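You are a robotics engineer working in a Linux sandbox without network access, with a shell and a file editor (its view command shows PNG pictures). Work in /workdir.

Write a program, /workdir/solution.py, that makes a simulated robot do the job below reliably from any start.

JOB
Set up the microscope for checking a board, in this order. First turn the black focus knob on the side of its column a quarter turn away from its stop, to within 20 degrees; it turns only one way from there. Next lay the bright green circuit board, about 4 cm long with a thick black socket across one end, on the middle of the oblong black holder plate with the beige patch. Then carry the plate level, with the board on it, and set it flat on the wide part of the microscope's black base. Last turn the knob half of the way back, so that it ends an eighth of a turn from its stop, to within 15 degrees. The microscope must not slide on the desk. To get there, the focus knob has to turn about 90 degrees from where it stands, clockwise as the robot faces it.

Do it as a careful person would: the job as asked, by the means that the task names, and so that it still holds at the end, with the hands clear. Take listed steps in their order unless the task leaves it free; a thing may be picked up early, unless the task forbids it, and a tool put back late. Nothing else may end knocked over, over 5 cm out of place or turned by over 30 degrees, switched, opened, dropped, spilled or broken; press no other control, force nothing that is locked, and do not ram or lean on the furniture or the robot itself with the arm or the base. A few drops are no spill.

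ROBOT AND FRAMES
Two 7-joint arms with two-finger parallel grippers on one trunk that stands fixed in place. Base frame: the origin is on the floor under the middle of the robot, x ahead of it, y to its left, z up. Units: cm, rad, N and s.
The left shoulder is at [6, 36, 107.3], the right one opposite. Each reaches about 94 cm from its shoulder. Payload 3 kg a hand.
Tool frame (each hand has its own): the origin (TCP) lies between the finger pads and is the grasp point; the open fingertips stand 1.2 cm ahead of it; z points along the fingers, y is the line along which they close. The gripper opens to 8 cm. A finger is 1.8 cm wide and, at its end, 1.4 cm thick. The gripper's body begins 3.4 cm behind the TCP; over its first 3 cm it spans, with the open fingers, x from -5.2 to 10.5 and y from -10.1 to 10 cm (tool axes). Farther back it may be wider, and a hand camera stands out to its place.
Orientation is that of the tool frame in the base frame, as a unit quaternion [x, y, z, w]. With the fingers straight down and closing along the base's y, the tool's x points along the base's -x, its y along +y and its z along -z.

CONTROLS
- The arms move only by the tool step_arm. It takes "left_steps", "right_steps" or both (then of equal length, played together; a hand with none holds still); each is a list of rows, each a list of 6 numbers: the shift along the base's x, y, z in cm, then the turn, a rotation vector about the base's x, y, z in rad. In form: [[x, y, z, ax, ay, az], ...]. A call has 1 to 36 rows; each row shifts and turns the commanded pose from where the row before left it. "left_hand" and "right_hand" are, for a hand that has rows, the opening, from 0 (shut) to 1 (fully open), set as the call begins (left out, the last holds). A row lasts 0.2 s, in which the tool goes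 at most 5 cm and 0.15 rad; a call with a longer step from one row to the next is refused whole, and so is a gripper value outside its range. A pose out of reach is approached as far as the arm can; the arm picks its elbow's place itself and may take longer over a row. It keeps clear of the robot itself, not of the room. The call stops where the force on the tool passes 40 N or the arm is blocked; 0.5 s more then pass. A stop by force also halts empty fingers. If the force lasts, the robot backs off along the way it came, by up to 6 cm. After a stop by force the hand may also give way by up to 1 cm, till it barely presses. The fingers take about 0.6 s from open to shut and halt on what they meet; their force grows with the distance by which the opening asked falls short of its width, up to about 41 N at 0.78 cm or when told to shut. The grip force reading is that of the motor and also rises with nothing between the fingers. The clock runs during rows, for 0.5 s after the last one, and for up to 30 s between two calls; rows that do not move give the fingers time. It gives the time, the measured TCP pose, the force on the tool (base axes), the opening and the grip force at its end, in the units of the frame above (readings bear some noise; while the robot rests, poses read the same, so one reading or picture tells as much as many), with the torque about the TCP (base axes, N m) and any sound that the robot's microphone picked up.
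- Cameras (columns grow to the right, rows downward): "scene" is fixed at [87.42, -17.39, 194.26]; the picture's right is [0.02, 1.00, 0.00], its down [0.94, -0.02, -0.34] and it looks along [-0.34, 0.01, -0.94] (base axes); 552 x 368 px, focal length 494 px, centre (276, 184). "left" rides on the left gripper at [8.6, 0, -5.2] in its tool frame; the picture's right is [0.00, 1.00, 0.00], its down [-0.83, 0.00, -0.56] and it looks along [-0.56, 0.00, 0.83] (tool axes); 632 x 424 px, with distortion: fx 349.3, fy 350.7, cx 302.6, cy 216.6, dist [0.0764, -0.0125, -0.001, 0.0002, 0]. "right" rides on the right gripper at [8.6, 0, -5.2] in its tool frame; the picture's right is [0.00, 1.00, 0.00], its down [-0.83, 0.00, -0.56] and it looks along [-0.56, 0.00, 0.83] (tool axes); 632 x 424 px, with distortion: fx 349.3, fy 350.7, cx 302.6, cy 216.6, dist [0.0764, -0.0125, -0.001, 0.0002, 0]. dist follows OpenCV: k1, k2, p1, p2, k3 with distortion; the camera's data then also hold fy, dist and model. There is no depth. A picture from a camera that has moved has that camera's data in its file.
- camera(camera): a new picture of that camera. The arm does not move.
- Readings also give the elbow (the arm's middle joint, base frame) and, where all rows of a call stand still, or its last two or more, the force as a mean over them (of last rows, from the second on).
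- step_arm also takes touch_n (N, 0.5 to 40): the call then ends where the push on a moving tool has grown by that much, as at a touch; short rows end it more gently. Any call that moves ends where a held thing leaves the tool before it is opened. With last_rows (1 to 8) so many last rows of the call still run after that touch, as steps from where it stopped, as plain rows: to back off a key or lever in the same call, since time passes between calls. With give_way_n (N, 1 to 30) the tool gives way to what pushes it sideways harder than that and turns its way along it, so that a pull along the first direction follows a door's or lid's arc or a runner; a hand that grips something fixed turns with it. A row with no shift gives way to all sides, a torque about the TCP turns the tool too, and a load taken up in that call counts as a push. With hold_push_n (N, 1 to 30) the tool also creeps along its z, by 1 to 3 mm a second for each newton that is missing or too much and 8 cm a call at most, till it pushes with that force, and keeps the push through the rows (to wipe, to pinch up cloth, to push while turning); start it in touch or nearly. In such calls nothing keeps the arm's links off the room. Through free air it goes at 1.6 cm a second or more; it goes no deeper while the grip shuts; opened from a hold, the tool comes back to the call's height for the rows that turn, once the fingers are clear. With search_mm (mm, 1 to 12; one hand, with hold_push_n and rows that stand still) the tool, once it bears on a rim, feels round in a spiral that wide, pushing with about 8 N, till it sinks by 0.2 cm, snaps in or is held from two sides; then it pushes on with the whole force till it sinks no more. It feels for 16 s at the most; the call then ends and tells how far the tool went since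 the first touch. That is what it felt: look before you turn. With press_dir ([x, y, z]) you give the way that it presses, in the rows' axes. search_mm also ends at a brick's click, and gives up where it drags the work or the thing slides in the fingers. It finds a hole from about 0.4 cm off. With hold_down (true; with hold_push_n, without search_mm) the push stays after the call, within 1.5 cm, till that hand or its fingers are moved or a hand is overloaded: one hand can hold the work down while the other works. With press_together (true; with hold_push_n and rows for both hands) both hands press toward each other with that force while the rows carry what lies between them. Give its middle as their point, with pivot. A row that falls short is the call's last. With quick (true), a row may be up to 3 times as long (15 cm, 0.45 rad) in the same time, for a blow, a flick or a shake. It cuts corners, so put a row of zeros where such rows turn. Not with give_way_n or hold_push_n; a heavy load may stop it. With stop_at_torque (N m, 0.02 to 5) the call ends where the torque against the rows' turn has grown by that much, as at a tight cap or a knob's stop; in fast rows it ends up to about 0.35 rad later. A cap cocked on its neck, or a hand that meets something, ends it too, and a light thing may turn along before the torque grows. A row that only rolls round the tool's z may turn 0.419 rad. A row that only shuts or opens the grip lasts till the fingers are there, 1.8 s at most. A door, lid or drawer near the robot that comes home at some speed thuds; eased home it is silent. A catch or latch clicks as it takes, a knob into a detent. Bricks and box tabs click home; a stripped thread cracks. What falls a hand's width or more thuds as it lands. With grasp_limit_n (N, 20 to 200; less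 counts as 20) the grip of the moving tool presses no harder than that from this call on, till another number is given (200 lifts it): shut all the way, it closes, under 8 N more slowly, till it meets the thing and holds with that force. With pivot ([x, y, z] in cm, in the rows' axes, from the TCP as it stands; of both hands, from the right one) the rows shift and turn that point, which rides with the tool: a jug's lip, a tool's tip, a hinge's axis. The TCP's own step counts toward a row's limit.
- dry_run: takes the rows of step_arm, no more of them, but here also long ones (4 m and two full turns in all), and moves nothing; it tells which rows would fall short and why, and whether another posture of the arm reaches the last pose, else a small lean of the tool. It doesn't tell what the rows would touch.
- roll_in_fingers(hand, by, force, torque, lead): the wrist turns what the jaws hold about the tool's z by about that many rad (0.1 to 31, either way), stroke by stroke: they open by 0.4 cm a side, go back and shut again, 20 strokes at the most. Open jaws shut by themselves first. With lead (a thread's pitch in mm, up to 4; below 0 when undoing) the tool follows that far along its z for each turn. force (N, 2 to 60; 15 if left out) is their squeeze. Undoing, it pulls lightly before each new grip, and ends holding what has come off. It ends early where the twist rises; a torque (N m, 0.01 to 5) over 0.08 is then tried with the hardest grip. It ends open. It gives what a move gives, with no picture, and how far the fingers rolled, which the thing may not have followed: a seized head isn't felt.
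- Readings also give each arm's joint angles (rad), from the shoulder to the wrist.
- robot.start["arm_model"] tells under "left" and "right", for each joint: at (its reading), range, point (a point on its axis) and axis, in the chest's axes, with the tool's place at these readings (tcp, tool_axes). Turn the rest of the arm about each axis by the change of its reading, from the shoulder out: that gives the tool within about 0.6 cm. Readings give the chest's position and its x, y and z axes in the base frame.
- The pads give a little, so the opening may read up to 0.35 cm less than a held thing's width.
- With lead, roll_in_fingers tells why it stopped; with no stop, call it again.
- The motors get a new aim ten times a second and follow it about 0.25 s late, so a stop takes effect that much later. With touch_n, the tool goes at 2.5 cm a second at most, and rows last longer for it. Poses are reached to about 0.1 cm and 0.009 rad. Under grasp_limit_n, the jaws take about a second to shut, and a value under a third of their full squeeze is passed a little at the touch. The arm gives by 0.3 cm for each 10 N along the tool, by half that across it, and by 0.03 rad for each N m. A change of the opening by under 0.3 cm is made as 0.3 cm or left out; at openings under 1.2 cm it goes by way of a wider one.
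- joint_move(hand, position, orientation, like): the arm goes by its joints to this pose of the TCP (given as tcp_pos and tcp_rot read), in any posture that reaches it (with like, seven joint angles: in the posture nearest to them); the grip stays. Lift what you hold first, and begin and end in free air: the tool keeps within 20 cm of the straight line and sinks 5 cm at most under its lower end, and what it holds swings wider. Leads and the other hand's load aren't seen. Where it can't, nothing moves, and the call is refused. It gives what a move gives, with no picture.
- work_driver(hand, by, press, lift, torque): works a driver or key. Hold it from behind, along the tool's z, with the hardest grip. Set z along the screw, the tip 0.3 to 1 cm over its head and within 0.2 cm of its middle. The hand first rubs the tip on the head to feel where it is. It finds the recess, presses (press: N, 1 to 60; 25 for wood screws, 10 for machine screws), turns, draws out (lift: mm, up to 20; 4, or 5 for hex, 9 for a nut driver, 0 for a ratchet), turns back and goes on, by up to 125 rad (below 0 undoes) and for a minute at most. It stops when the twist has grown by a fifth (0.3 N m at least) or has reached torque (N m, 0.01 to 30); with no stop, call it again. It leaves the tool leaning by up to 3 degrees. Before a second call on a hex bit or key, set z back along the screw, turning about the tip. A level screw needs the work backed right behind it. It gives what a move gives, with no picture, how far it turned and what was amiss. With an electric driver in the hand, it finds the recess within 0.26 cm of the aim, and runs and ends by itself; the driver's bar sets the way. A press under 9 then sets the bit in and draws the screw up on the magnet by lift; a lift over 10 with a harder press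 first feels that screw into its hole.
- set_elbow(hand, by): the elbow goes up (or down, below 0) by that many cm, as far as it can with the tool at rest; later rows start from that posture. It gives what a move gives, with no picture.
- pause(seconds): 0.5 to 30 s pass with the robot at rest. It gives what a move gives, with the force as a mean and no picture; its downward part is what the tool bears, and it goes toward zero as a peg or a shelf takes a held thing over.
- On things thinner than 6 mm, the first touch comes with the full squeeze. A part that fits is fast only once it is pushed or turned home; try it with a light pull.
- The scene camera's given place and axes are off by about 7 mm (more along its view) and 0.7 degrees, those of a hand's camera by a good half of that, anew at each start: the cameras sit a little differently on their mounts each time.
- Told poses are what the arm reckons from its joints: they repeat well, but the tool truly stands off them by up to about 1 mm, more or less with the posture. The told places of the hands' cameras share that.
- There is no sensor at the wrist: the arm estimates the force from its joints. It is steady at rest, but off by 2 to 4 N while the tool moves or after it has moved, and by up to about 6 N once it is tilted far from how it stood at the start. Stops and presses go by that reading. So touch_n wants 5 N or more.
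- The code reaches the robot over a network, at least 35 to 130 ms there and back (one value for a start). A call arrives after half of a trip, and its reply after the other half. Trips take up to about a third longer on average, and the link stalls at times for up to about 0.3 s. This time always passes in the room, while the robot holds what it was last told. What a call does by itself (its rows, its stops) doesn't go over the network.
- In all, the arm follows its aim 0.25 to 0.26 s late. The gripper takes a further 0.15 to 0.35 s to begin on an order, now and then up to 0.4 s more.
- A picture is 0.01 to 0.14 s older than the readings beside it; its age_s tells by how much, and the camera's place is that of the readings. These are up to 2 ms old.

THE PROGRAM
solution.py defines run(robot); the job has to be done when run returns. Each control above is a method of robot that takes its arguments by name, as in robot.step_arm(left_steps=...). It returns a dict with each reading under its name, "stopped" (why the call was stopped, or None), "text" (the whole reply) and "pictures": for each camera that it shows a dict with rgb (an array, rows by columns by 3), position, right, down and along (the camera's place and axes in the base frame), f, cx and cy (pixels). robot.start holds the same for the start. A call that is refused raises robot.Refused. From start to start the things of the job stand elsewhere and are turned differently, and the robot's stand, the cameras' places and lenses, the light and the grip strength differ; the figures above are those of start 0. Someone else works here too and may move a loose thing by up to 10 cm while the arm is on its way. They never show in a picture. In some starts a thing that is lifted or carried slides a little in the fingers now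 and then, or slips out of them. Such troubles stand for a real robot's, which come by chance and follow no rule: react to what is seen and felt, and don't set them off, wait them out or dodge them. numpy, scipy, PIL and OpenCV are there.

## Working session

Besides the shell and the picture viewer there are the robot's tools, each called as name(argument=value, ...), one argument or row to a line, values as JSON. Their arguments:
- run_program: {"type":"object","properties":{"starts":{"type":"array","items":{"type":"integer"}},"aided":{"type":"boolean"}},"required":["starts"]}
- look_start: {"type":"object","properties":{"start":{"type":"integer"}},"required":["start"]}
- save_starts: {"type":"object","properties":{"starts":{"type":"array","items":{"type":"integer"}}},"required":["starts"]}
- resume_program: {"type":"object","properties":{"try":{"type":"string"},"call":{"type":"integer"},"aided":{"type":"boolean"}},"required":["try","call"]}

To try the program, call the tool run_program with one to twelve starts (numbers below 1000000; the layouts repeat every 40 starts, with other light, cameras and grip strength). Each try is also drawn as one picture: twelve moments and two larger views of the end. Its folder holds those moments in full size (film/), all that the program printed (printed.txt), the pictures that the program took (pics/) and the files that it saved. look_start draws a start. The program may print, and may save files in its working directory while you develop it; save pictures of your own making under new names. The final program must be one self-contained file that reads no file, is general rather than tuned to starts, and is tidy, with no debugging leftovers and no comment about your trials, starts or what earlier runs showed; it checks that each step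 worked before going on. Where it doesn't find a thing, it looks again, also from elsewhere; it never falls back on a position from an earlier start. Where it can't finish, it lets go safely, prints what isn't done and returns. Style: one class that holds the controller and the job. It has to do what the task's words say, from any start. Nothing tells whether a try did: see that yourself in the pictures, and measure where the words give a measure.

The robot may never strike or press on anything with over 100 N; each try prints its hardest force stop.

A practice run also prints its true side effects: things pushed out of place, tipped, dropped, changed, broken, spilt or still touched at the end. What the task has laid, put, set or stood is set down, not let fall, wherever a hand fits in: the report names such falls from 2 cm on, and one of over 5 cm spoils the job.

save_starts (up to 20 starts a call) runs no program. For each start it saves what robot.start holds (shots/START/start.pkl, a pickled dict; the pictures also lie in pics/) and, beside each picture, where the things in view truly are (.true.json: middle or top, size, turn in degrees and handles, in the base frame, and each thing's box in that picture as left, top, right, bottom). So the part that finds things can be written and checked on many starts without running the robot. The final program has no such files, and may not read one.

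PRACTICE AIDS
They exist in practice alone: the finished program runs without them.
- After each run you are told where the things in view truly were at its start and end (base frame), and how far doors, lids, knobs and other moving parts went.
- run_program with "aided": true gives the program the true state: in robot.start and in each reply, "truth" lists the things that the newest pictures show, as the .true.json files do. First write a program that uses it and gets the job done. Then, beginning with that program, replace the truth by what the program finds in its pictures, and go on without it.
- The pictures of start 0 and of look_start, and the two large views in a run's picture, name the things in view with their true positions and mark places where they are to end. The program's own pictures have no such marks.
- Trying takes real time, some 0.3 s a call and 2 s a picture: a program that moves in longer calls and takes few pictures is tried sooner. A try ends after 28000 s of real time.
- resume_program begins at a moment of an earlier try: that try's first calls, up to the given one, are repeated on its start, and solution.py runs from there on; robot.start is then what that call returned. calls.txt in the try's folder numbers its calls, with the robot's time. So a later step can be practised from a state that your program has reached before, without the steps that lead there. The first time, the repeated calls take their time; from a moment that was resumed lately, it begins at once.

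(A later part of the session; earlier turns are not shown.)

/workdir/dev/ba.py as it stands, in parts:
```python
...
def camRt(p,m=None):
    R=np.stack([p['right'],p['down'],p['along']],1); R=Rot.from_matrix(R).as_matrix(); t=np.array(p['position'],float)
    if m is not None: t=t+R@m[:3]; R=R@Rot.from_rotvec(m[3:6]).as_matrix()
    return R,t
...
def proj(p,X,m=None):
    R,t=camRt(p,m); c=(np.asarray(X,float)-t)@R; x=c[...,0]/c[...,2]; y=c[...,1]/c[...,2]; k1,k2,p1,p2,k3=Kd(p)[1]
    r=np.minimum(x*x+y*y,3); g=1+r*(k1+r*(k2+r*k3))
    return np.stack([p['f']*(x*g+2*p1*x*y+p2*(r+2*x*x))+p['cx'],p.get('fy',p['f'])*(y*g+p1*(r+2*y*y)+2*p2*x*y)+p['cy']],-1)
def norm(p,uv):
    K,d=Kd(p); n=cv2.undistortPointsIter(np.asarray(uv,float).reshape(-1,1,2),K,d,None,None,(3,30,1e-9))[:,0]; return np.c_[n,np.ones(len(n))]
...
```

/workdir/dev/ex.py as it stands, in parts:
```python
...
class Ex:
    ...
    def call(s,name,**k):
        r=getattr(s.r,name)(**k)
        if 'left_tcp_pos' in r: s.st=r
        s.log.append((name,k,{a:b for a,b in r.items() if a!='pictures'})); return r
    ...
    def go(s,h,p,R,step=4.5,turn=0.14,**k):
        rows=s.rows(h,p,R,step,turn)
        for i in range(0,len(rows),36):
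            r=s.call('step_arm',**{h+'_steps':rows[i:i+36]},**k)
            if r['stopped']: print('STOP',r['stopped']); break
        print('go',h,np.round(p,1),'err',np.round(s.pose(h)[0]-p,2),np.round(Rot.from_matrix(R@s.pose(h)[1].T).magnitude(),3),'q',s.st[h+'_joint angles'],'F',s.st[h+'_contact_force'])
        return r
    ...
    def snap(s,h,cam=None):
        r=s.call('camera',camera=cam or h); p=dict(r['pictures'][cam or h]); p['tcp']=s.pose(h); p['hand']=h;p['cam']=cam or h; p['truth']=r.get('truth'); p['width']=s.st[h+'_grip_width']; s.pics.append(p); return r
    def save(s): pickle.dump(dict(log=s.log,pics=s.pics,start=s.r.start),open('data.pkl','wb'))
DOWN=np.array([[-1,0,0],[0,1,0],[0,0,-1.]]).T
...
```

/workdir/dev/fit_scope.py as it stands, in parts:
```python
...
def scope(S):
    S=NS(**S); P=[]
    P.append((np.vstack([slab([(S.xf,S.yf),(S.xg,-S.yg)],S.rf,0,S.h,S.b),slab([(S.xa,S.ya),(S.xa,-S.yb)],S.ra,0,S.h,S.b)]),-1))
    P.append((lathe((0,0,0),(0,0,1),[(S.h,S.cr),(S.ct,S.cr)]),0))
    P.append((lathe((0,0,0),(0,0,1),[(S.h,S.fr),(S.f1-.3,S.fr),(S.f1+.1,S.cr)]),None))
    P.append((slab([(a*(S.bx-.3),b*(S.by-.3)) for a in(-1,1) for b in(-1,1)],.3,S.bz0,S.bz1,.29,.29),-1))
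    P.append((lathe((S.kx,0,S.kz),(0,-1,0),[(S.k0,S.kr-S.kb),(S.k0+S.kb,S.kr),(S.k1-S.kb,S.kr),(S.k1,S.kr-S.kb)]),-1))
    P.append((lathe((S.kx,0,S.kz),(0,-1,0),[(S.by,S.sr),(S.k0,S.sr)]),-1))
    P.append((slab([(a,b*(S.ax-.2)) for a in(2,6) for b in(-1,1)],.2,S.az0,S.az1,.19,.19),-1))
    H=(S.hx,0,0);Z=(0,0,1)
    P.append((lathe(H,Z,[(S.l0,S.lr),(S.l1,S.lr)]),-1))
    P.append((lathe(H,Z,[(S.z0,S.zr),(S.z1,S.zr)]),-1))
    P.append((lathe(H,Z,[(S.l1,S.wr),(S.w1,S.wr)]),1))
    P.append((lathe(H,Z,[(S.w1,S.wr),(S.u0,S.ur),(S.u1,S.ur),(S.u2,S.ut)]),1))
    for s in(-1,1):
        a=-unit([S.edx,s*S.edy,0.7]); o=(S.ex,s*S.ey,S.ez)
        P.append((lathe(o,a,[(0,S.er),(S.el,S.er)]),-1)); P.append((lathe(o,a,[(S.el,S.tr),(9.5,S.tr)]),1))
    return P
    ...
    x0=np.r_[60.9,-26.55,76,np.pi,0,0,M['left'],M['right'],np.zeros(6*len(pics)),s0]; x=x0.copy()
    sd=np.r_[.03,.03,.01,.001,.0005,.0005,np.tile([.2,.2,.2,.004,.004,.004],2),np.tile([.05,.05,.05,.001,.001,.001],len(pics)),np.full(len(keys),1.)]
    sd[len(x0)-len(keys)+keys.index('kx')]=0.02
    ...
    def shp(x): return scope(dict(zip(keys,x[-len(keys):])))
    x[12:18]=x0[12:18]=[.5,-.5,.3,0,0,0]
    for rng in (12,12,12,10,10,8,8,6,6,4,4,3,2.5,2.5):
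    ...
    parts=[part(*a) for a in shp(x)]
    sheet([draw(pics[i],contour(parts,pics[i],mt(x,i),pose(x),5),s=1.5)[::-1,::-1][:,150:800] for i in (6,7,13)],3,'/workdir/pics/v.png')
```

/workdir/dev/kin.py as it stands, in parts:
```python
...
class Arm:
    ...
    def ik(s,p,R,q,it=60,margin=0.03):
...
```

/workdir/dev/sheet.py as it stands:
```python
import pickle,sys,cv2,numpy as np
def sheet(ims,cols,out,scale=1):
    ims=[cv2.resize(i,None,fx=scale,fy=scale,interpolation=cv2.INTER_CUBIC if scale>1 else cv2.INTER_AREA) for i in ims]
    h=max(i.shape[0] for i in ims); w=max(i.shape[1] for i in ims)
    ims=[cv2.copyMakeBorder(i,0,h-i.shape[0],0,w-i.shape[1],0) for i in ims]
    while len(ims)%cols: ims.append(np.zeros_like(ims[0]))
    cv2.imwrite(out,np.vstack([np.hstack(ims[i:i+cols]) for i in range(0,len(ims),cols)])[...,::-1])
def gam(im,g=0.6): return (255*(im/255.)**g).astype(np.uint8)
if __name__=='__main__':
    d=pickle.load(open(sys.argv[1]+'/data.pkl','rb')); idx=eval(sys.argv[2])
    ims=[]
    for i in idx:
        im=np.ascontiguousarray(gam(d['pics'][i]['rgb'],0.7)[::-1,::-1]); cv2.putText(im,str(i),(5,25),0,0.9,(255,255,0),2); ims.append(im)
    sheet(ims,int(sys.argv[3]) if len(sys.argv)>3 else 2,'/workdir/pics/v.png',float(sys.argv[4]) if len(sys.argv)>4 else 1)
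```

View /workdir/pics/v.png

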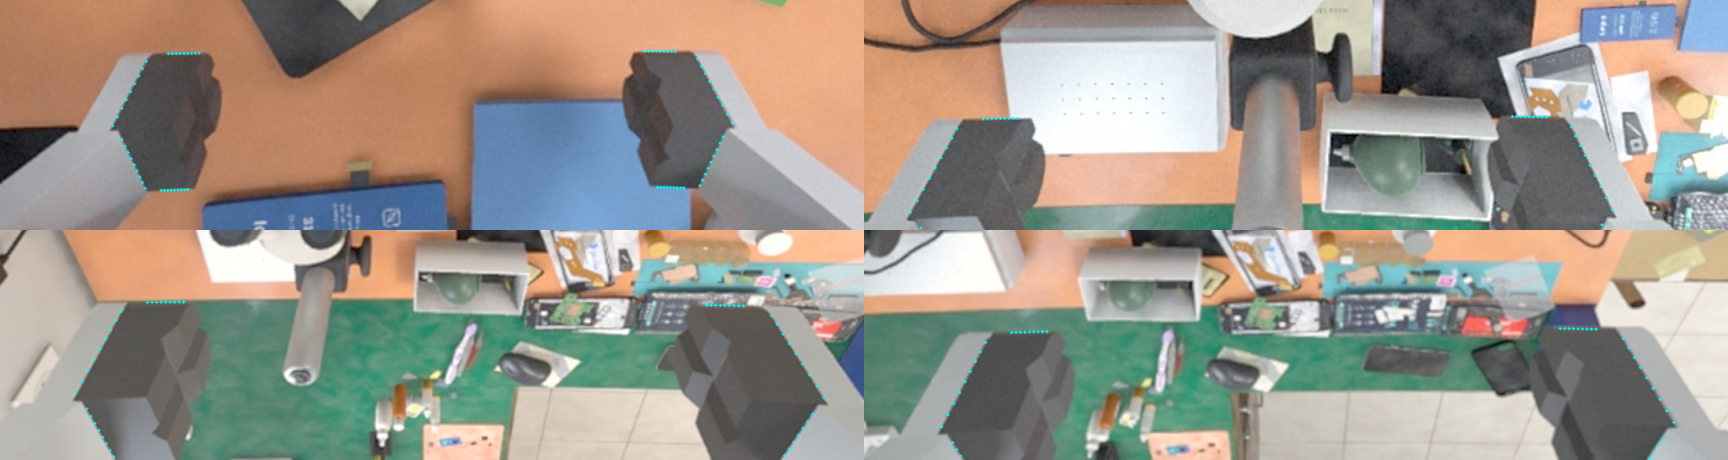

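```bash
cd /workdir/dev && python3 - <<'E'
s=open('fit_scope.py').read()
s=s.replace("x[12:18]=x0[12:18]=[.5,-.5,.3,0,0,0]","x[12:18]=x0[12:18]=[.315,-.65,.13,0,.001,.001]; x[6:12]=x0[6:12]=[-.057,.16,-.85,.001,.004,.003]; sd[6:18]=np.tile([.01,.015,.015,.002,.001,.001],2)")
s=s.replace("np.tile([.05,.05,.05,.001,.001,.001],len(pics))","np.tile([.03,.03,.03,.0007,.0007,.0007],len(pics))").replace("(6,7,13)","(2,7,13)")
open('fit_scope.py','w').write(s)
E
python3 fit_scope.py; cp ../pics/v.png ../pics/v2.png
python3 - <<'E'
from mfit import *
d=pickle.load(open('/workdir/runs/005_start28/data.pkl','rb')); P=d['pics']; m=np.array([-.057,.16,-.85,.001,.004,.003])
def rect(p,c,yaw,z,W,H,s):
    u,v=np.meshgrid(np.arange(-W,W,1/s),np.arange(H,-H,-1/s)); X=np.stack([u,v,0*u],-1)@Rz(yaw).T+[c[0],c[1],z]; uv=proj(p,X,m).astype(np.float32)
    im=cv2.remap(gam(p['rgb'],0.6),uv[...,0],uv[...,1],cv2.INTER_CUBIC)
    for x in range(-int(W),int(W)+1):
        for y in range(-int(H),int(H)+1): cv2.circle(im,(int((x+W)*s),int((H-y)*s)),4 if x==y==0 else 1,(255,0,0),-1)
    return im
sheet([np.hstack([rect(P[i],(55.6,11.6),-60,76.8,9,5,36),rect(P[j],(57.3,24),156,76.16,3,3,60),rect(P[k],(57.3,24),156,76.7,3,3,60)]) for i,j,k in((1,3,3),(5,4,4))],1,'/workdir/pics/v.png')
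E
```

```text
(2.5, 4645, np.float64(0.43438537418842443)) [0.022 0.017 0.008 0.    0.    0.   ] [ 60.875 -26.628  75.998   3.143  -0.001   0.   ] 
 [[-0.065  0.159 -0.86  -0.104  0.182  0.238]
 [ 0.316 -0.643  0.131 -0.15   0.093  0.133]]
{'xf': 13.61, 'yf': 11.82, 'xg': 13.55, 'yg': 11.97, 'rf': 2.3, 'xa': -0.88, 'ya': 3.05, 'yb': 3.18, 'ra': 1.94, 'h': 1.35, 'b': -0.0, 'cr': 1.49, 'ct': 32.95, 'bx': 2.57, 'by': 2.45, 'bz0': 16.96, 'bz1': 22.85, 'kr': 2.05, 'k0': 3.95, 'k1': 4.9, 'kb': 0.21, 'kz': 19.86, 'kx': 0.0, 'sr': 0.97, 'ax': 1.32, 'az0': 18.13, 'az1': 20.51, 'hx': 9.34, 'lr': 3.89, 'l0': 12.67, 'l1': 14.4, 'zr': 3.2, 'z0': 15.4, 'z1': 17.18, 'wr': 3.08, 'w1': 20.85, 'ur': 3.74, 'u0': 23.96, 'u1': 26.3, 'u2': 26.81, 'ut': 3.61, 'ex': 16.11, 'ey': 2.5, 'ez': 32.32, 'edx': 0.66, 'edy': -0.01, 'er': 1.48, 'el': 2.59, 'tr': 1.22, 'fr': 2.1, 'f1': 3.0}
```

View /workdir/pics/v2.png

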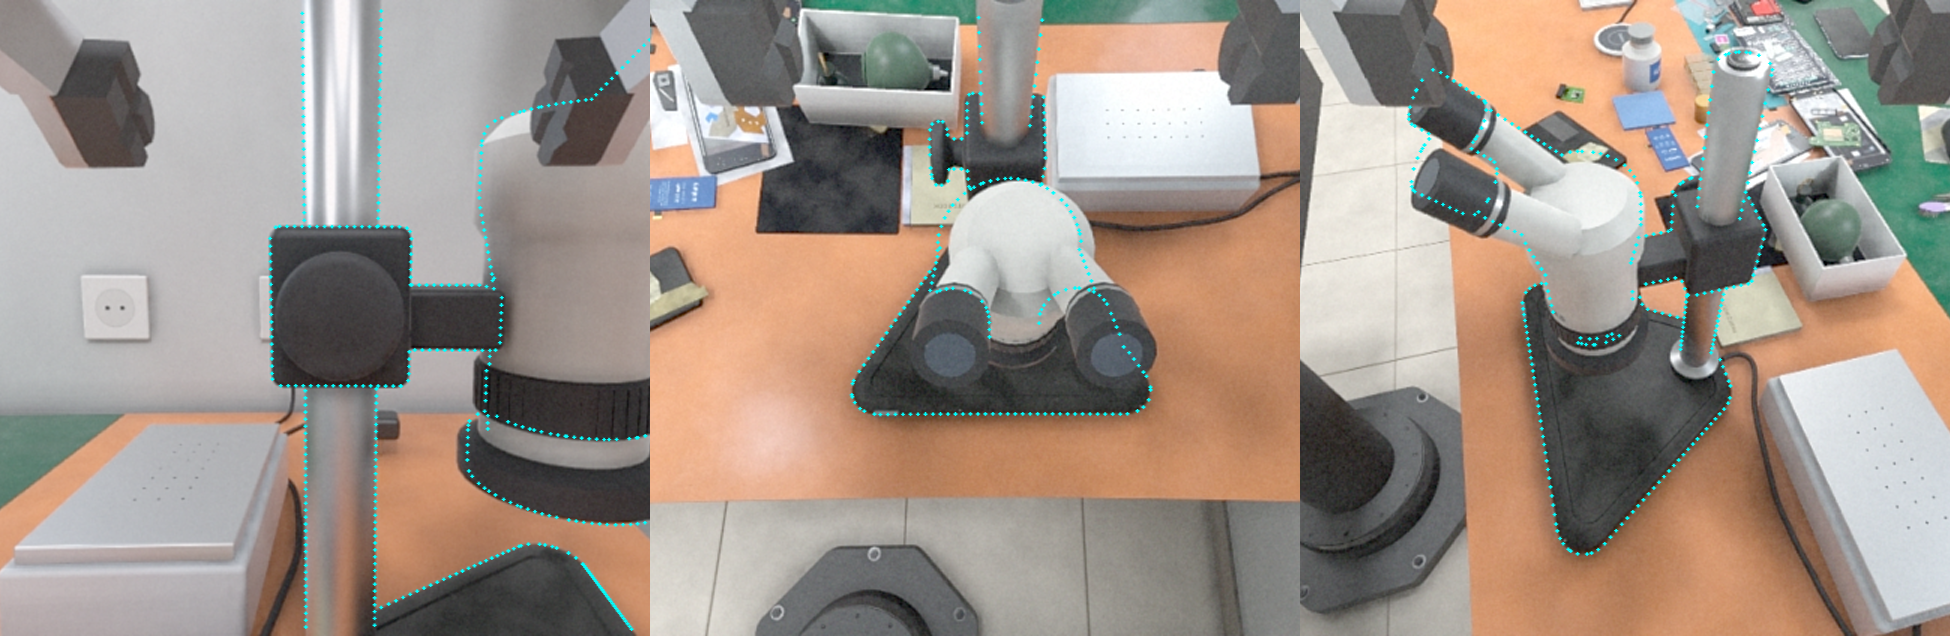

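View /workdir/pics/v.png

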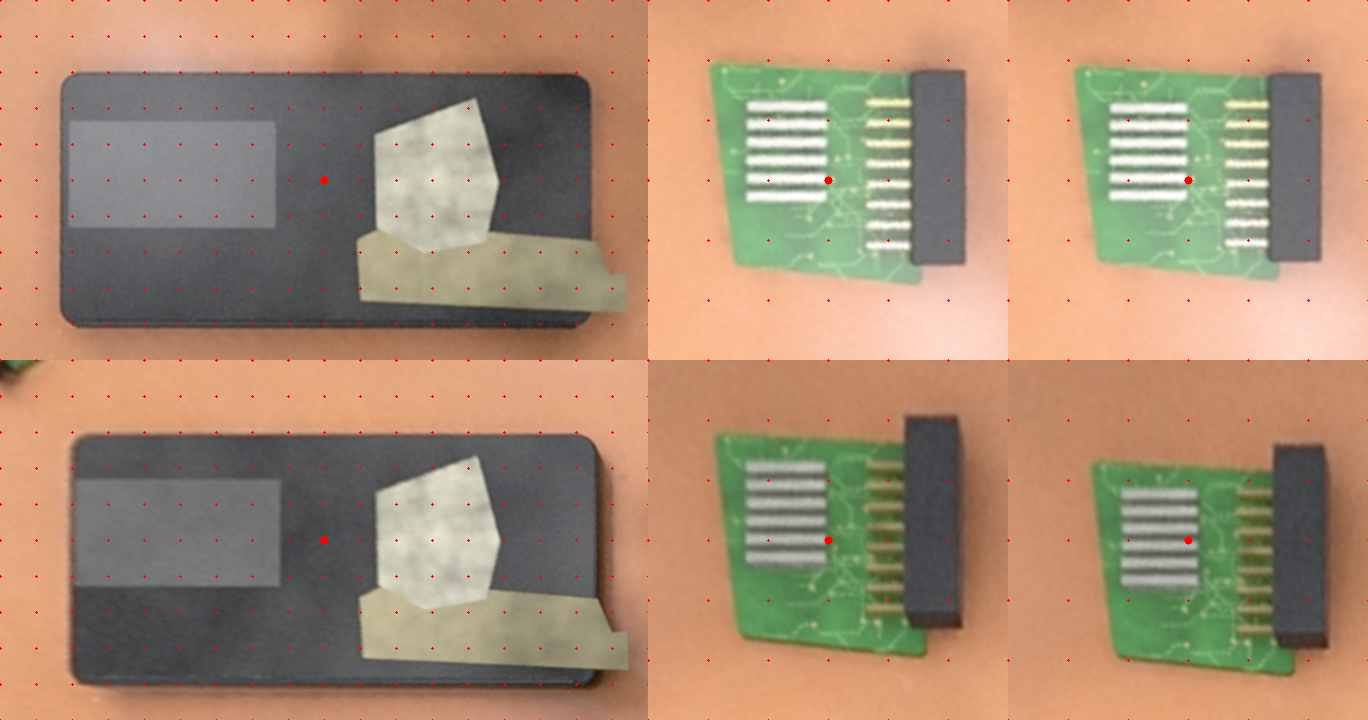

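```bash
cd /workdir/dev && python3 - <<'E'
s=open('fit_scope.py').read()
s=s.replace("hx=9.4,","hx=9.3,hy=0.6,ay=0.,eo=0.6,").replace("H=(S.hx,0,0)","H=(S.hx,S.hy,0)").replace("o=(S.ex,s*S.ey,S.ez)","o=(S.ex,S.eo+s*S.ey,S.ez)").replace("(a,b*(S.ax-.2))","(a,S.ay+b*(S.ax-.2))").replace("(2,7,13)","(1,7,13)")
open('fit_scope.py','w').write(s)
E
python3 fit_scope.py
cd .. && cat > solution.py <<'E'
import sys; sys.path.insert(0,'/workdir/dev')
from ex import *
def run(robot):
    e=Ex(robot); h='left'
    def show(tag,r):
        e.snap(h); T={t['name']:t for t in e.pics[-1]['truth']}; k=T.get('focus knob',{})
        print(tag,r['stopped'],r[h+'_tcp_pos'],'F',r[h+'_contact_force'],'M',r[h+'_moment'],'w',r[h+'_grip_width'],r[h+'_grasp_force'],'knob',k.get('centre'),k.get('now'),'head',T.get('microscope head',{}).get('now'),T.get('stereo microscope',{}).get('centre'))
    e.go('right',[40,-50,130],DOWN)
    try:
        ax=np.array([0,1.,0]); K=np.array([60.9,-26.58+4.6,96.0])
        R=Rot.from_rotvec(-ax*np.pi/4).as_matrix()@np.array([[0,0,1],[-1,0,0],[0,-1,0.]]).T
        a=e.arm[h]; rng=np.random.default_rng(0)
        q,err=a.ik(K+ax*12,R,rng.uniform(a.lo,a.hi,(200,7))); q=q[err<.05]; q0=np.array(e.st[h+'_joint angles']); q=q[np.argmin(np.abs(q-q0).sum(1))]; print(q)
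        r=e.call('joint_move',hand=h,position=list(K+ax*12),orientation=list(Rot.from_matrix(R).as_quat()),like=list(q)); print(r[h+'_joint angles'],r['time'])
        show('pre',r)
        e.go(h,K+ax*4,R,step=2); show('near',e.call('pause',seconds=1))
        e.go(h,K,R,step=1); show('at',e.call('pause',seconds=1))
        show('grip',e.call('step_arm',left_steps=[[0]*6]*10,left_hand=0,grasp_limit_n=20))
        for i in range(4):
            r=e.call('step_arm',left_steps=[[0,0,0,0,np.radians(2.5),0]]*4+[[0]*6]*3,stop_at_torque=0.6); show('turn',r)
            if r['stopped'] or np.linalg.norm(r[h+'_contact_force'])>15: break
        show('open',e.call('step_arm',left_steps=[[0]*6]*6,left_hand=1))
        print(r['text'])
    finally:
        e.save()
E
```

```text
(2.5, 5411, np.float64(0.24002048373222176)) [0.017 0.018 0.008 0.    0.    0.   ] [ 60.87  -26.561  75.997   3.142   0.      0.   ] 
 [[-0.064  0.167 -0.859 -0.116  0.204  0.221]
 [ 0.314 -0.647  0.132 -0.123  0.095  0.09 ]]
{'xf': 13.57, 'yf': 11.92, 'xg': 13.57, 'yg': 11.84, 'rf': 2.32, 'xa': -0.81, 'ya': 3.08, 'yb': 3.03, 'ra': 2.04, 'h': 1.4, 'b': 0.13, 'cr': 1.49, 'ct': 33.03, 'bx': 2.53, 'by': 2.54, 'bz0': 16.97, 'bz1': 22.86, 'kr': 2.06, 'k0': 3.87, 'k1': 4.79, 'kb': 0.19, 'kz': 19.89, 'kx': -0.0, 'sr': 0.95, 'ax': 1.44, 'az0': 18.13, 'az1': 20.48, 'hx': 9.31, 'hy': 0.74, 'ay': 0.28, 'eo': 0.73, 'lr': 4.15, 'l0': 12.51, 'l1': 14.08, 'zr': 3.53, 'z0': 15.24, 'z1': 17.25, 'wr': 3.28, 'w1': 22.4, 'ur': 3.79, 'u0': 23.11, 'u1': 26.14, 'u2': 27.1, 'ut': 2.82, 'ex': 16.12, 'ey': 3.16, 'ez': 32.33, 'edx': 0.64, 'edy': 0.06, 'er': 1.47, 'el': 2.57, 'tr': 1.29, 'fr': 2.1, 'f1': 3.0}
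```

run_program(
  starts=[28],
  aided=true,
)

```text
start 28: the program ran to its end; ended at 29 s after 21 calls; force stops 0; side effects: none; picture: runs/006_start28/film.png
truly, at the start (base frame, cm): focus knob middle [60.9, -22.4, 96.0], turned to -0.0 degrees (shut 0.0, open 300.0); green test board middle [57.3, 24.0, 76.3], turned 156.0 degrees; board holder top [55.6, 11.6, 76.8], turned -60.0 degrees; black board holder middle [55.3, 11.4, 76.5], turned -60.0 degrees; stereo microscope middle [54.4, -26.6, 92.6], turned 180.0 degrees; microscope light key middle [60.9, -26.5, 109.4], slid to -0.0 (shut 0.0, open 0.2); microscope head middle [52.7, -27.1, 97.2], slid to -0.0 (shut 0.0, open 5.0)
truly, at the end (base frame, cm): focus knob middle [60.9, -22.4, 96.6], turned to 32.9 degrees (shut 0.0, open 300.0); green test board middle [57.3, 24.0, 76.3], turned 156.0 degrees; board holder top [55.6, 11.6, 76.8], turned -60.0 degrees; black board holder middle [55.3, 11.4, 76.5], turned -60.0 degrees; stereo microscope middle [54.4, -26.6, 92.6], turned 180.0 degrees; microscope head middle [52.7, -27.1, 97.7], slid to 0.55 (shut 0.0, open 5.0); microscope light key middle [60.9, -26.5, 109.4], slid to -0.0 (shut 0.0, open 0.2); beige pocket book middle [69.1, -20.5, 76.5], turned 91.0 degrees; green rubber blower middle [80.2, -16.4, 80.5], turned 93.0 degrees; black rubber pad middle [71.4, -8.3, 76.0], turned 90.0 degrees; white card box middle [80.8, -13.9, 79.4], turned 88.0 degrees; screen heating plate middle [72.5, -41.5, 79.2], turned 90.0 degrees; dark foam liner middle [80.8, -13.9, 76.9], turned 88.0 degrees; dark suction cup middle [80.5, -8.2, 79.4], turned 110.0 degrees; gold phone housing middle [81.4, -9.4, 76.4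], turned -122.0 degrees; stereo microscope cord middle [65.7, -46.3, 76.9]
truly, parts that move: focus knob turns from 0 (shut) to 300 (open) degrees: -0 at the start, -0 to 32.9 on the way, 32.9 at the end; microscope light key slides from 0 (shut) to 2 (open) mm: -0 at the start, -0 to -0 on the way, -0 at the end; microscope head slides from 0 (shut) to 50 (open) mm: -0 at the start, -0 to 5.5 on the way, 5.5 at the end
37488
 -0.18067719]
[0.332, 0.641, 0.162, 1.826, 1.887, 1.216, -0.182] 6.2
pre None [60.92, -9.96, 95.93] F [5.3, 1.3, -0.9] M [0.57, 0.18, -0.43] w 8.01 0.0 knob [60.9, -22.4, 96.0] -0.0 head -0.0 [54.4, -26.6, 92.6]
go left [ 60.9 -18.   96. ] err [ 0.02 -0.06  0.1 ] 0.004 q [0.426, 0.747, 0.209, 1.641, 1.93, 1.086, -0.15] F [3.7, 1.9, -1.9]
near None [60.9, -18.03, 96.12] F [3.9, 1.8, -2.0] M [0.2, 0.35, -0.35] w 8.01 0.1 knob [60.9, -22.4, 96.0] -0.0 head -0.0 [54.4, -26.6, 92.6]
go left [ 60.9 -22.   96. ] err [-0.03  0.02 -0.05] 0.009 q [0.473, 0.817, 0.23, 1.531, 1.953, 1.026, -0.141] F [3.6, 0.4, -0.4]
at None [60.88, -21.94, 95.94] F [2.8, 0.8, -0.7] M [0.41, 0.38, -0.45] w 8.01 0.0 knob [60.9, -22.4, 96.0] -0.0 head -0.0 [54.4, -26.6, 92.6]
grip None [60.92, -21.94, 95.98] F [3.1, 0.3, -0.2] M [0.61, 0.49, -0.66] w 4.13 18.0 knob [60.9, -22.4, 96.0] 0.0 head 0.0 [54.4, -26.6, 92.6]
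turn None [60.94, -21.94, 96.13] F [3.7, 2.7, 2.8] M [0.37, -0.03, -0.64] w 4.13 17.8 knob [60.9, -22.4, 96.2] 9.1 head 0.15 [54.4, -26.6, 92.6]
turn None [60.96, -21.95, 96.24] F [6.9, 1.8, 3.2] M [0.37, -0.16, -0.75] w 4.13 17.7 knob [60.9, -22.4, 96.3] 18.1 head 0.3 [54.4, -26.6, 92.6]
turn None [60.96, -21.95, 96.37] F [5.4, 2.5, 7.5] M [0.45, -0.02, -0.55] w 4.13 17.8 knob [60.9, -22.4, 96.5] 27.1 head 0.45 [54.4, -26.6, 92.6]
turn None [60.98, -21.96, 96.32] F [6.1, 0.7, 4.3] M [0.04, -0.01, -0.45] w 4.17 18.5 knob [60.9, -22.4, 96.6] 32.9 head 0.55 [54.4, -26.6, 92.6]
open None [60.98, -21.95, 96.32] F [5.3, 0.0, -2.6] M [0.03, 0.22, -0.58] w 7.94 0.1 knob [60.9, -22.4, 96.6] 32.9 head 0.55 [54.4, -26.6, 92.6]
time: 26.6
left_tcp_pos: [60.98, -21.96, 96.32]
left_tcp_rot: [0.473, -0.521, 0.528, 0.475]
left_contact_force: [6.1, 0.7, 4.3]
left_mean force: [6.33, 1.04, 4.42]
left_moment: [0.04, -0.01, -0.45]
left_grip_width: 4.17
left_grasp_force: 18.5
left_joint angles: [0.438, 0.819, 0.278, 1.525, 1.929, 1.004, 0.541]
left_elbow: [30.81, 21.89, 123.11]
right_tcp_pos: [40.04, -49.85, 130.01]
right_tcp_rot: [0.0, 1.0, 0.0, 0.0]
right_contact_force: [-2.5, 1.2, -1.2]
right_mean force: [-2.46, 1.19, -1.18]
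right_moment: [-0.03, -0.18, -0.14]
right_grip_width: 8.01
right_grasp_force: 0.1
right_joint angles: [0.068, -0.585, -0.3, 2.012, -0.166, 1.691, -0.204]
right_elbow: [-4.7, -39.21, 138.0]
left joints allow a turn about the tool's z of: [4.189, -1.571]
chest position: [-0.02, 0.0, 107.31]
chest axes: [[1.0, 0.0, 0.0001], [0.0, 1.0, -0.0001], [-0.0001, 0.0001, 1.0]]
```

```bash
cd /workdir && cat > solution.py <<'E'
import sys; sys.path.insert(0,'/workdir/dev')
from ex import *
def run(robot):
    e=Ex(robot); h='left'
    def show(tag,r):
        e.snap(h); T={t['name']:t for t in e.pics[-1]['truth']}; k=T.get('focus knob',{}); m=T.get('stereo microscope',{})
        print(tag,r['stopped'],r[h+'_tcp_pos'],'F',r[h+'_contact_force'],'M',r[h+'_moment'],'w',r[h+'_grip_width'],r[h+'_grasp_force'],'knob',k.get('centre'),k.get('now'),m.get('centre'),m.get('yaw'),m.get('tilt'))
    e.go('right',[40,-50,130],DOWN)
    try:
        ax=np.array([0,1.,0]); K=np.array([60.9,-26.58+4.6,96.0])
        R=Rot.from_rotvec(-ax*np.pi/4).as_matrix()@np.array([[0,0,1],[-1,0,0],[0,-1,0.]]).T
        r=e.call('joint_move',hand=h,position=list(K+ax*12),orientation=list(Rot.from_matrix(R).as_quat()),like=[0.332, 0.641, 0.162, 1.826, 1.887, 1.216, -0.182])
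        e.go(h,K,R,step=1); show('at',e.call('pause',seconds=1))
        show('grip',e.call('step_arm',left_steps=[[0]*6]*6,left_hand=0))
        show('stop',e.call('step_arm',left_steps=[[0,0,0,0,-np.radians(1),0]]*4+[[0]*6]*3))
        show('back',e.call('step_arm',left_steps=[[0,0,0,0,np.radians(1),0]]*4+[[0]*6]*3))
        for i in range(3):
            r=e.call('step_arm',left_steps=[[0,0,3/60,0,np.radians(3),0]]*10+[[0]*6]*3); show('turn',r)
        show('open',e.call('step_arm',left_steps=[[0]*6]*6,left_hand=1))
        show('grip',e.call('step_arm',left_steps=[[0]*6]*6,left_hand=0))
        r=e.call('step_arm',left_steps=[[0,0,-3/60,0,-np.radians(3),0]]*15+[[0]*6]*3,give_way_n=5); show('turn gw',r); print(r['text'][-400:])
        for i in range(7):
            r=e.call('step_arm',left_steps=[[0.075,0,0,0,0,0]]*2+[[0]*6]*3); show('push',r)
        r=e.call('step_arm',left_steps=[[0]*6]*10,give_way_n=3); show('relax',r)
        show('open',e.call('step_arm',left_steps=[[0]*6]*6,left_hand=1))
    finally:
        e.save()
E
```

```text
(no output)
```

run_program(
  starts=[28],
  aided=true,
)

```text
start 28: the program ran to its end; ended at 53 s after 41 calls; force stops 0; side effects: none; picture: runs/007_start28/film.png
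truly, at the start (base frame, cm): focus knob middle [60.9, -22.4, 96.0], turned to -0.0 degrees (shut 0.0, open 300.0); green test board middle [57.3, 24.0, 76.3], turned 156.0 degrees; board holder top [55.6, 11.6, 76.8], turned -60.0 degrees; black board holder middle [55.3, 11.4, 76.5], turned -60.0 degrees; stereo microscope middle [54.4, -26.6, 92.6], turned 180.0 degrees; microscope light key middle [60.9, -26.5, 109.4], slid to -0.0 (shut 0.0, open 0.2); microscope head middle [52.7, -27.1, 97.2], slid to -0.0 (shut 0.0, open 5.0)
truly, at the end (base frame, cm): focus knob middle [61.3, -22.3, 96.8], turned to 46.6 degrees (shut 0.0, open 300.0); green test board middle [57.3, 24.0, 76.3], turned 156.0 degrees; board holder top [55.6, 11.6, 76.8], turned -60.0 degrees; black board holder middle [55.3, 11.4, 76.5], turned -60.0 degrees; stereo microscope middle [54.7, -26.2, 92.6], turned 178.0 degrees; microscope head middle [52.9, -26.6, 97.9], slid to 0.78 (shut 0.0, open 5.0); microscope light key middle [61.2, -26.4, 109.4], slid to -0.0 (shut 0.0, open 0.2); beige pocket book middle [69.1, -20.5, 76.5], turned 91.0 degrees; green rubber blower middle [80.2, -16.4, 80.5], turned 93.0 degrees; black rubber pad middle [71.4, -8.3, 76.0], turned 90.0 degrees; white card box middle [80.8, -13.9, 79.4], turned 88.0 degrees; screen heating plate middle [72.5, -41.5, 79.2], turned 90.0 degrees; dark foam liner middle [80.8, -13.9, 76.9], turned 88.0 degrees; dark suction cup middle [80.5, -8.2, 79.4], turned 110.0 degrees; gold phone housing middle [81.4, -9.4, 76.4], turned -122.0 degrees; dark back glass middle [81.7, -8.9, 76.1], turned -127.0 degrees
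truly, parts that move: focus knob turns from 0 (shut) to 300 (open) degrees: -0 at the start, -0 to 92.2 on the way, 46.6 at the end; microscope light key slides from 0 (shut) to 2 (open) mm: -0 at the start, -0 to -0 on the way, -0 at the end; microscope head slides from 0 (shut) to 50 (open) mm: -0 at the start, -0 to 15.4 on the way, 7.8 at the end
0, -0.62] w 4.09 43.3 knob [60.9, -22.4, 96.5] 32.1 [54.4, -26.6, 92.6] 180.0 0
turn None [60.97, -22.01, 97.03] F [7.4, -1.9, -0.7] M [0.29, 0.06, -0.31] w 4.09 43.8 knob [60.9, -22.4, 97.0] 62.2 [54.4, -26.6, 92.6] 180.0 0
turn None [61.01, -21.99, 97.52] F [8.9, -0.1, 0.1] M [0.09, -0.11, -0.75] w 4.09 44.5 knob [60.9, -22.4, 97.5] 92.2 [54.4, -26.6, 92.6] 180.0 0
open None [61.01, -21.99, 97.52] F [4.3, 0.8, -1.7] M [0.09, 0.09, -0.67] w 8.01 0.0 knob [60.9, -22.4, 97.5] 92.0 [54.4, -26.6, 92.6] 180.0 0
grip None [61.01, -21.99, 97.51] F [4.3, 0.8, -1.4] M [0.13, 0.02, -0.65] w 4.09 43.7 knob [60.9, -22.4, 97.5] 91.9 [54.4, -26.6, 92.6] 180.0 0
turn gw None [60.97, -22.0, 96.79] F [0.9, 1.1, -1.9] M [0.11, 0.25, -0.53] w 4.09 43.7 knob [60.9, -22.4, 96.8] 47.4 [54.4, -26.6, 92.6] 180.0 0
ght_mean force: [-1.27, -0.31, 0.58]
right_moment: [0.04, -0.05, -0.15]
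right_grip_width: 8.01
right_grasp_force: 0.1
right_joint angles: [0.068, -0.585, -0.302, 2.012, -0.168, 1.691, -0.208]
right_elbow: [-4.7, -39.2, 137.97]
left joints allow a turn about the tool's z of: [4.363, -1.396]
chest position: [-0.02, -0.01, 107.31]
chest axes: [[1.0, 0.0, 0.0001], [0.0, 1.0, 0.0], [-0.0001, 0.0, 1.0]]
push None [60.97, -22.0, 96.79] F [-1.8, 2.1, -1.6] M [0.18, 0.21, -0.51] w 4.09 44.3 knob [60.9, -22.4, 96.8] 47.3 [54.4, -26.6, 92.6] 180.0 0
push None [60.97, -22.0, 96.79] F [-7.4, 4.6, -0.9] M [0.17, 0.19, -0.42] w 4.09 44.1 knob [60.9, -22.4, 96.8] 47.3 [54.4, -26.6, 92.6] 180.0 0
push None [60.98, -22.0, 96.79] F [-10.2, 5.6, -0.7] M [0.2, 0.19, -0.42] w 4.09 44.3 knob [60.9, -22.4, 96.8] 47.2 [54.4, -26.6, 92.6] 180.0 0
push None [61.01, -22.0, 96.79] F [-13.6, 7.4, 0.1] M [0.18, 0.16, -0.53] w 4.09 43.9 knob [61.0, -22.4, 96.8] 47.2 [54.5, -26.5, 92.7] 180.0 0
push None [61.08, -21.99, 96.78] F [-15.8, 8.3, 1.6] M [0.3, 0.17, -0.78] w 4.09 44.0 knob [61.0, -22.4, 96.8] 47.2 [54.5, -26.5, 92.7] 179.0 0
push None [61.18, -21.95, 96.78] F [-16.0, 9.4, 2.9] M [0.46, 0.25, -1.1] w 4.09 44.0 knob [61.1, -22.4, 96.8] 47.0 [54.6, -26.4, 92.7] 179.0 0
push None [61.38, -21.91, 96.75] F [-16.2, 11.8, 2.4] M [0.3, 0.25, -1.38] w 4.09 44.3 knob [61.3, -22.3, 96.8] 46.7 [54.7, -26.2, 92.7] 178.0 0
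relax None [61.38, -21.9, 96.74] F [1.7, -1.1, -1.0] M [0.18, 0.22, -0.5] w 4.09 43.9 knob [61.3, -22.3, 96.8] 46.5 [54.7, -26.2, 92.6] 178.0 0
open None [61.47, -21.78, 96.86] F [3.1, 0.0, -2.3] M [0.37, 0.31, -0.57] w 8.01 0.1 knob [61.3, -22.3, 96.8] 46.6 [54.7, -26.2, 92.6] 178.0 0
```

```bash
cd /workdir/dev && python3 - <<'E'
from mfit import *
for run in ('005_start28',):
  d=pickle.load(open(f'/workdir/runs/{run}/data.pkl','rb')); st=d['start']; A={h:Arm(st,h) for h in('left','right')}
  for n,k,r in d['log']:
    if n=='step_arm':
        h='left' if 'left_steps' in k else 'right'; rows=np.array(k[h+'_steps'])
        if np.abs(rows).max()>0:
            q=np.array(st[h+'_joint angles']); p,R,_,_=A[h].fk(q); p=p[0];R=R[0]
            for w in rows:
                for _ in range(2): p=p+w[:3]/2; R=Rot.from_rotvec(w[3:]/2).as_matrix()@R; q,e=A[h].ik(p,R,q,it=4)
            qa=np.array(r[h+'_joint angles']); print(h,len(rows),'dq',np.round(qa-q[0],2),'elbow err',np.linalg.norm(A[h].fk(qa)[2][0,3]-A[h].fk(q)[2][0,3]).round(1), 'fk-told',(A[h].fk(qa)[0][0]-r[h+'_tcp_pos']).round(2))
    if 'left_tcp_pos' in r: st=r
E
cat > body.py <<'E'
from mfit import *
def lin(a,b,n,r): return np.c_[np.linspace(a,b,n),np.full(n,r)]
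HAND=np.vstack([lin((x,-8.9,z),(x,8.9,z),11,1.3) for x in(-1.,1.) for z in(-4.7,-6.7)]+[lin((0,-7.7,-8.5),(0,7.7,-8.5),7,2.7),
   lin((-4.1,-1.2,-5.3),(-4.1,1.2,-5.3),3,1.3),lin((-4.1,-1.2,-7.5),(-4.1,1.2,-7.5),3,1.3),lin((9.3,-1,-6.3),(9.3,1,-6.3),3,1.8),lin((3.5,0,-9.),(7.5,0,-7),4,1.),
   lin((0,0,-12.5),(0,0,-15),2,4.9),lin((0,0,-18),(0,0,-24),3,5.4),lin((0,-6.5,-12.3),(0,6.5,-12.3),2,2.5)])
def spheres(a,q):
    x,R,P,A=a.fk(q); H=x[:,None]+HAND[:,:3]@R.transpose(0,2,1)
    u=A[:,4]*np.sign(np.sum(A[:,4]*(P[:,4]-P[:,3]),1))[:,None]; y=A[:,5]; W=P[:,4]
    L=[(W,5.2),(W+7*y,5.8),(W+9*y-8*u,3.6),(W+8*y-13*u,3.8),(W+4*y-18*u,5.2),(W-22*u,6),(W-28*u,6),(P[:,3]+5.5*A[:,3],6.2),(P[:,3]-5.5*A[:,3],6.2),(P[:,2]*.75+P[:,1]*.25,6.5),(P[:,2]*.45+P[:,1]*.55,6.5)]
    return np.concatenate([H,np.stack([l[0] for l in L],1)],1),np.r_[HAND[:,3],[l[1] for l in L]]
if __name__=='__main__':
    d=pickle.load(open('/workdir/runs/005_start28/data.pkl','rb')); a=Arm(d['start'],'left'); m=np.array([.315,-.65,.13,-.002,.0016,.0016]); ims=[]
    qs=[r['left_joint angles'] for n,k,r in d['log'] if n=='pause'][-2:]
    for p,q in zip(d['pics'][26:28],qs):
        X,r=spheres(a,q); uv=proj(p,X[0],m); Rc,t=camRt(p,m); z=(X[0]-t)@Rc[:,2]; im=cv2.resize(p['rgb'],None,fx=2.2,fy=2.2,interpolation=cv2.INTER_CUBIC)
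        for u,rr in zip(uv,r/z*350): cv2.circle(im,tuple(int(v) for v in (u+.5)*2.2),int(rr*2.2),(255,0,0),1,cv2.LINE_AA)
        ims.append(im[::-1,::-1][:720,:1000])
    sheet(ims,2,'/workdir/pics/v.png',0.8)
E
python3 body.py
```

```text
right 8 dq [-0.02  0.    0.01  0.    0.01 -0.   -0.01] elbow err 0.3 fk-told [ 0.   -0.05  0.04]
left 7 dq [-0. -0.  0. -0. -0.  0. -0.] elbow err 0.1 fk-told [ 0.03 -0.03 -0.01]
left 4 dq [-0.  0.  0. -0.  0.  0.  0.] elbow err 0.1 fk-told [ 0.03 -0.04 -0.02]
left 4 dq [ 0.   -0.    0.    0.   -0.   -0.    0.01] elbow err 0.0 fk-told [-0.04 -0.04 -0.05]
left 7 dq [-0.  0.  0. -0.  0.  0. -0.] elbow err 0.1 fk-told [-0.01  0.02  0.03]
left 8 dq [ 0.   -0.    0.    0.01 -0.01 -0.01  0.  ] elbow err 0.2 fk-told [-0.01 -0.05 -0.03]
left 23 dq [ 0.09  0.02 -0.09  0.    0.06  0.    0.03] elbow err 1.3 fk-told [-0.02 -0.01  0.04]
left 12 dq [-0.02 -0.    0.02  0.   -0.01 -0.   -0.  ] elbow err 0.2 fk-told [-0.08 -0.08 -0.03]
left 11 dq [-0.02  0.    0.02  0.   -0.01 -0.    0.01] elbow err 0.0 fk-told [-0.04 -0.08  0.02]
left 4 dq [ 0.05 -0.   -0.05 -0.    0.01  0.01 -0.01] elbow err 0.4 fk-told [-0.01 -0.1   0.1 ]
left 3 dq [-0.01  0.    0.01 -0.   -0.02  0.01  0.02] elbow err 0.1 fk-told [0.04 0.03 0.04]
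left 6 dq [-0.03 -0.01  0.03  0.01  0.   -0.01 -0.02] elbow err 0.5 fk-told [-0.01 -0.05  0.01]
left 4 dq [ 0.64 -0.41 -0.74 -0.14  0.92  0.47 -0.55] elbow err 15.4 fk-told [0.04 0.02 0.07]
left 6 dq [-0.02  0.    0.02  0.   -0.01  0.    0.01] elbow err 0.2 fk-told [-0.03 -0.05 -0.01]
left 6 dq [ 0.06 -0.17 -0.26  0.21  0.17 -0.19 -0.25] elbow err 5.5 fk-told [-0.02 -0.05 -0.03]
left 8 dq [ 0.35 -1.4  -0.1   1.7  -0.29 -1.28 -0.06] elbow err 42.0 fk-told [-0.01  0.01  0.07]
right 7 dq [-0.02 -0.01  0.01  0.01 -0.   -0.   -0.  ] elbow err 0.2 fk-told [-0.01 -0.01  0.1 ]
right 2 dq [-0. -0.  0.  0.  0.  0. -0.] elbow err 0.1 fk-told [-0.02 -0.03  0.04]
right 6 dq [ 0.03  0.   -0.02  0.   -0.02 -0.    0.02] elbow err 0.7 fk-told [ 0.   -0.01  0.02]
right 5 dq [-0.    0.    0.    0.    0.01 -0.   -0.01] elbow err 0.2 fk-told [-0.   -0.03  0.01]
right 6 dq [ 0.01  0.   -0.01 -0.01 -0.    0.01 -0.  ] elbow err 0.2 fk-told [-0.04 -0.04 -0.07]
right 4 dq [-0.01 -0.03  0.01 -0.   -0.02  0.    0.02] elbow err 0.8 fk-told [-0.02 -0.08 -0.04]
right 6 dq [-0.02  0.    0.02  0.01  0.   -0.01  0.  ] elbow err 0.3 fk-told [0.01 0.03 0.11]
right 8 dq [ 0.02 -0.01 -0.01 -0.01 -0.01  0.    0.01] elbow err 0.5 fk-told [-0.03 -0.    0.03]
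left 12 dq [-0.04  0.    0.04  0.    0.01  0.   -0.01] elbow err 0.1 fk-told [-0.01  0.   -0.05]
```

View /workdir/pics/v.png

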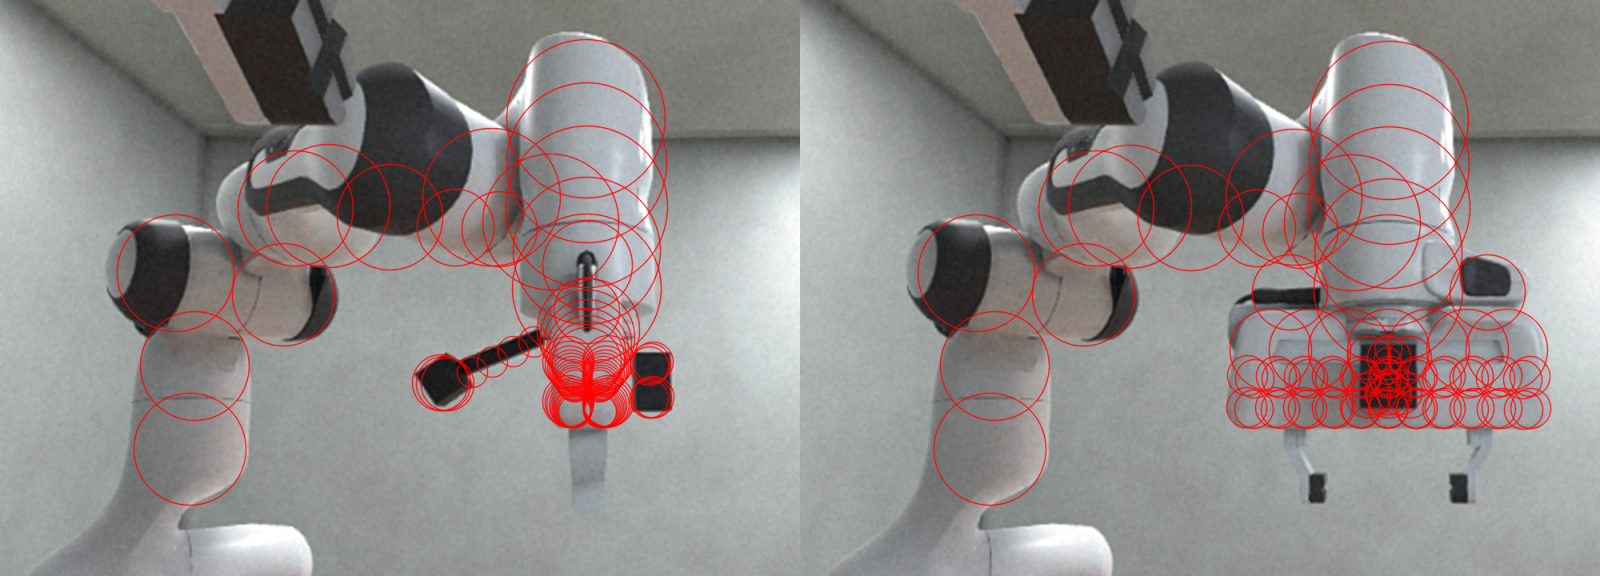

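```bash
cd /workdir/dev && python3 - <<'E'
from body import *
ims=[]
for s in (4,26,34,37):
    d=pickle.load(open(f'/workdir/shots/{s}/start.pkl','rb')); p=d['pictures']['scene']; im=p['rgb'].copy()
    for h in('left','right'):
        X,r=spheres(Arm(d,h),d[h+'_joint angles']); X=X[0,-11:-4]; r=r[-11:-4]; uv=proj(p,X); Rc,t=camRt(p); z=(X-t)@Rc[:,2]
        for u,rr in zip(uv,r/z*p['f']): cv2.circle(im,tuple(int(v) for v in u),int(rr),(255,0,0) if h=='left' else (0,0,255),1,cv2.LINE_AA)
    ims.append(im)
sheet(ims,2,'/workdir/pics/v.png')
E
```

```text
(no output)
```

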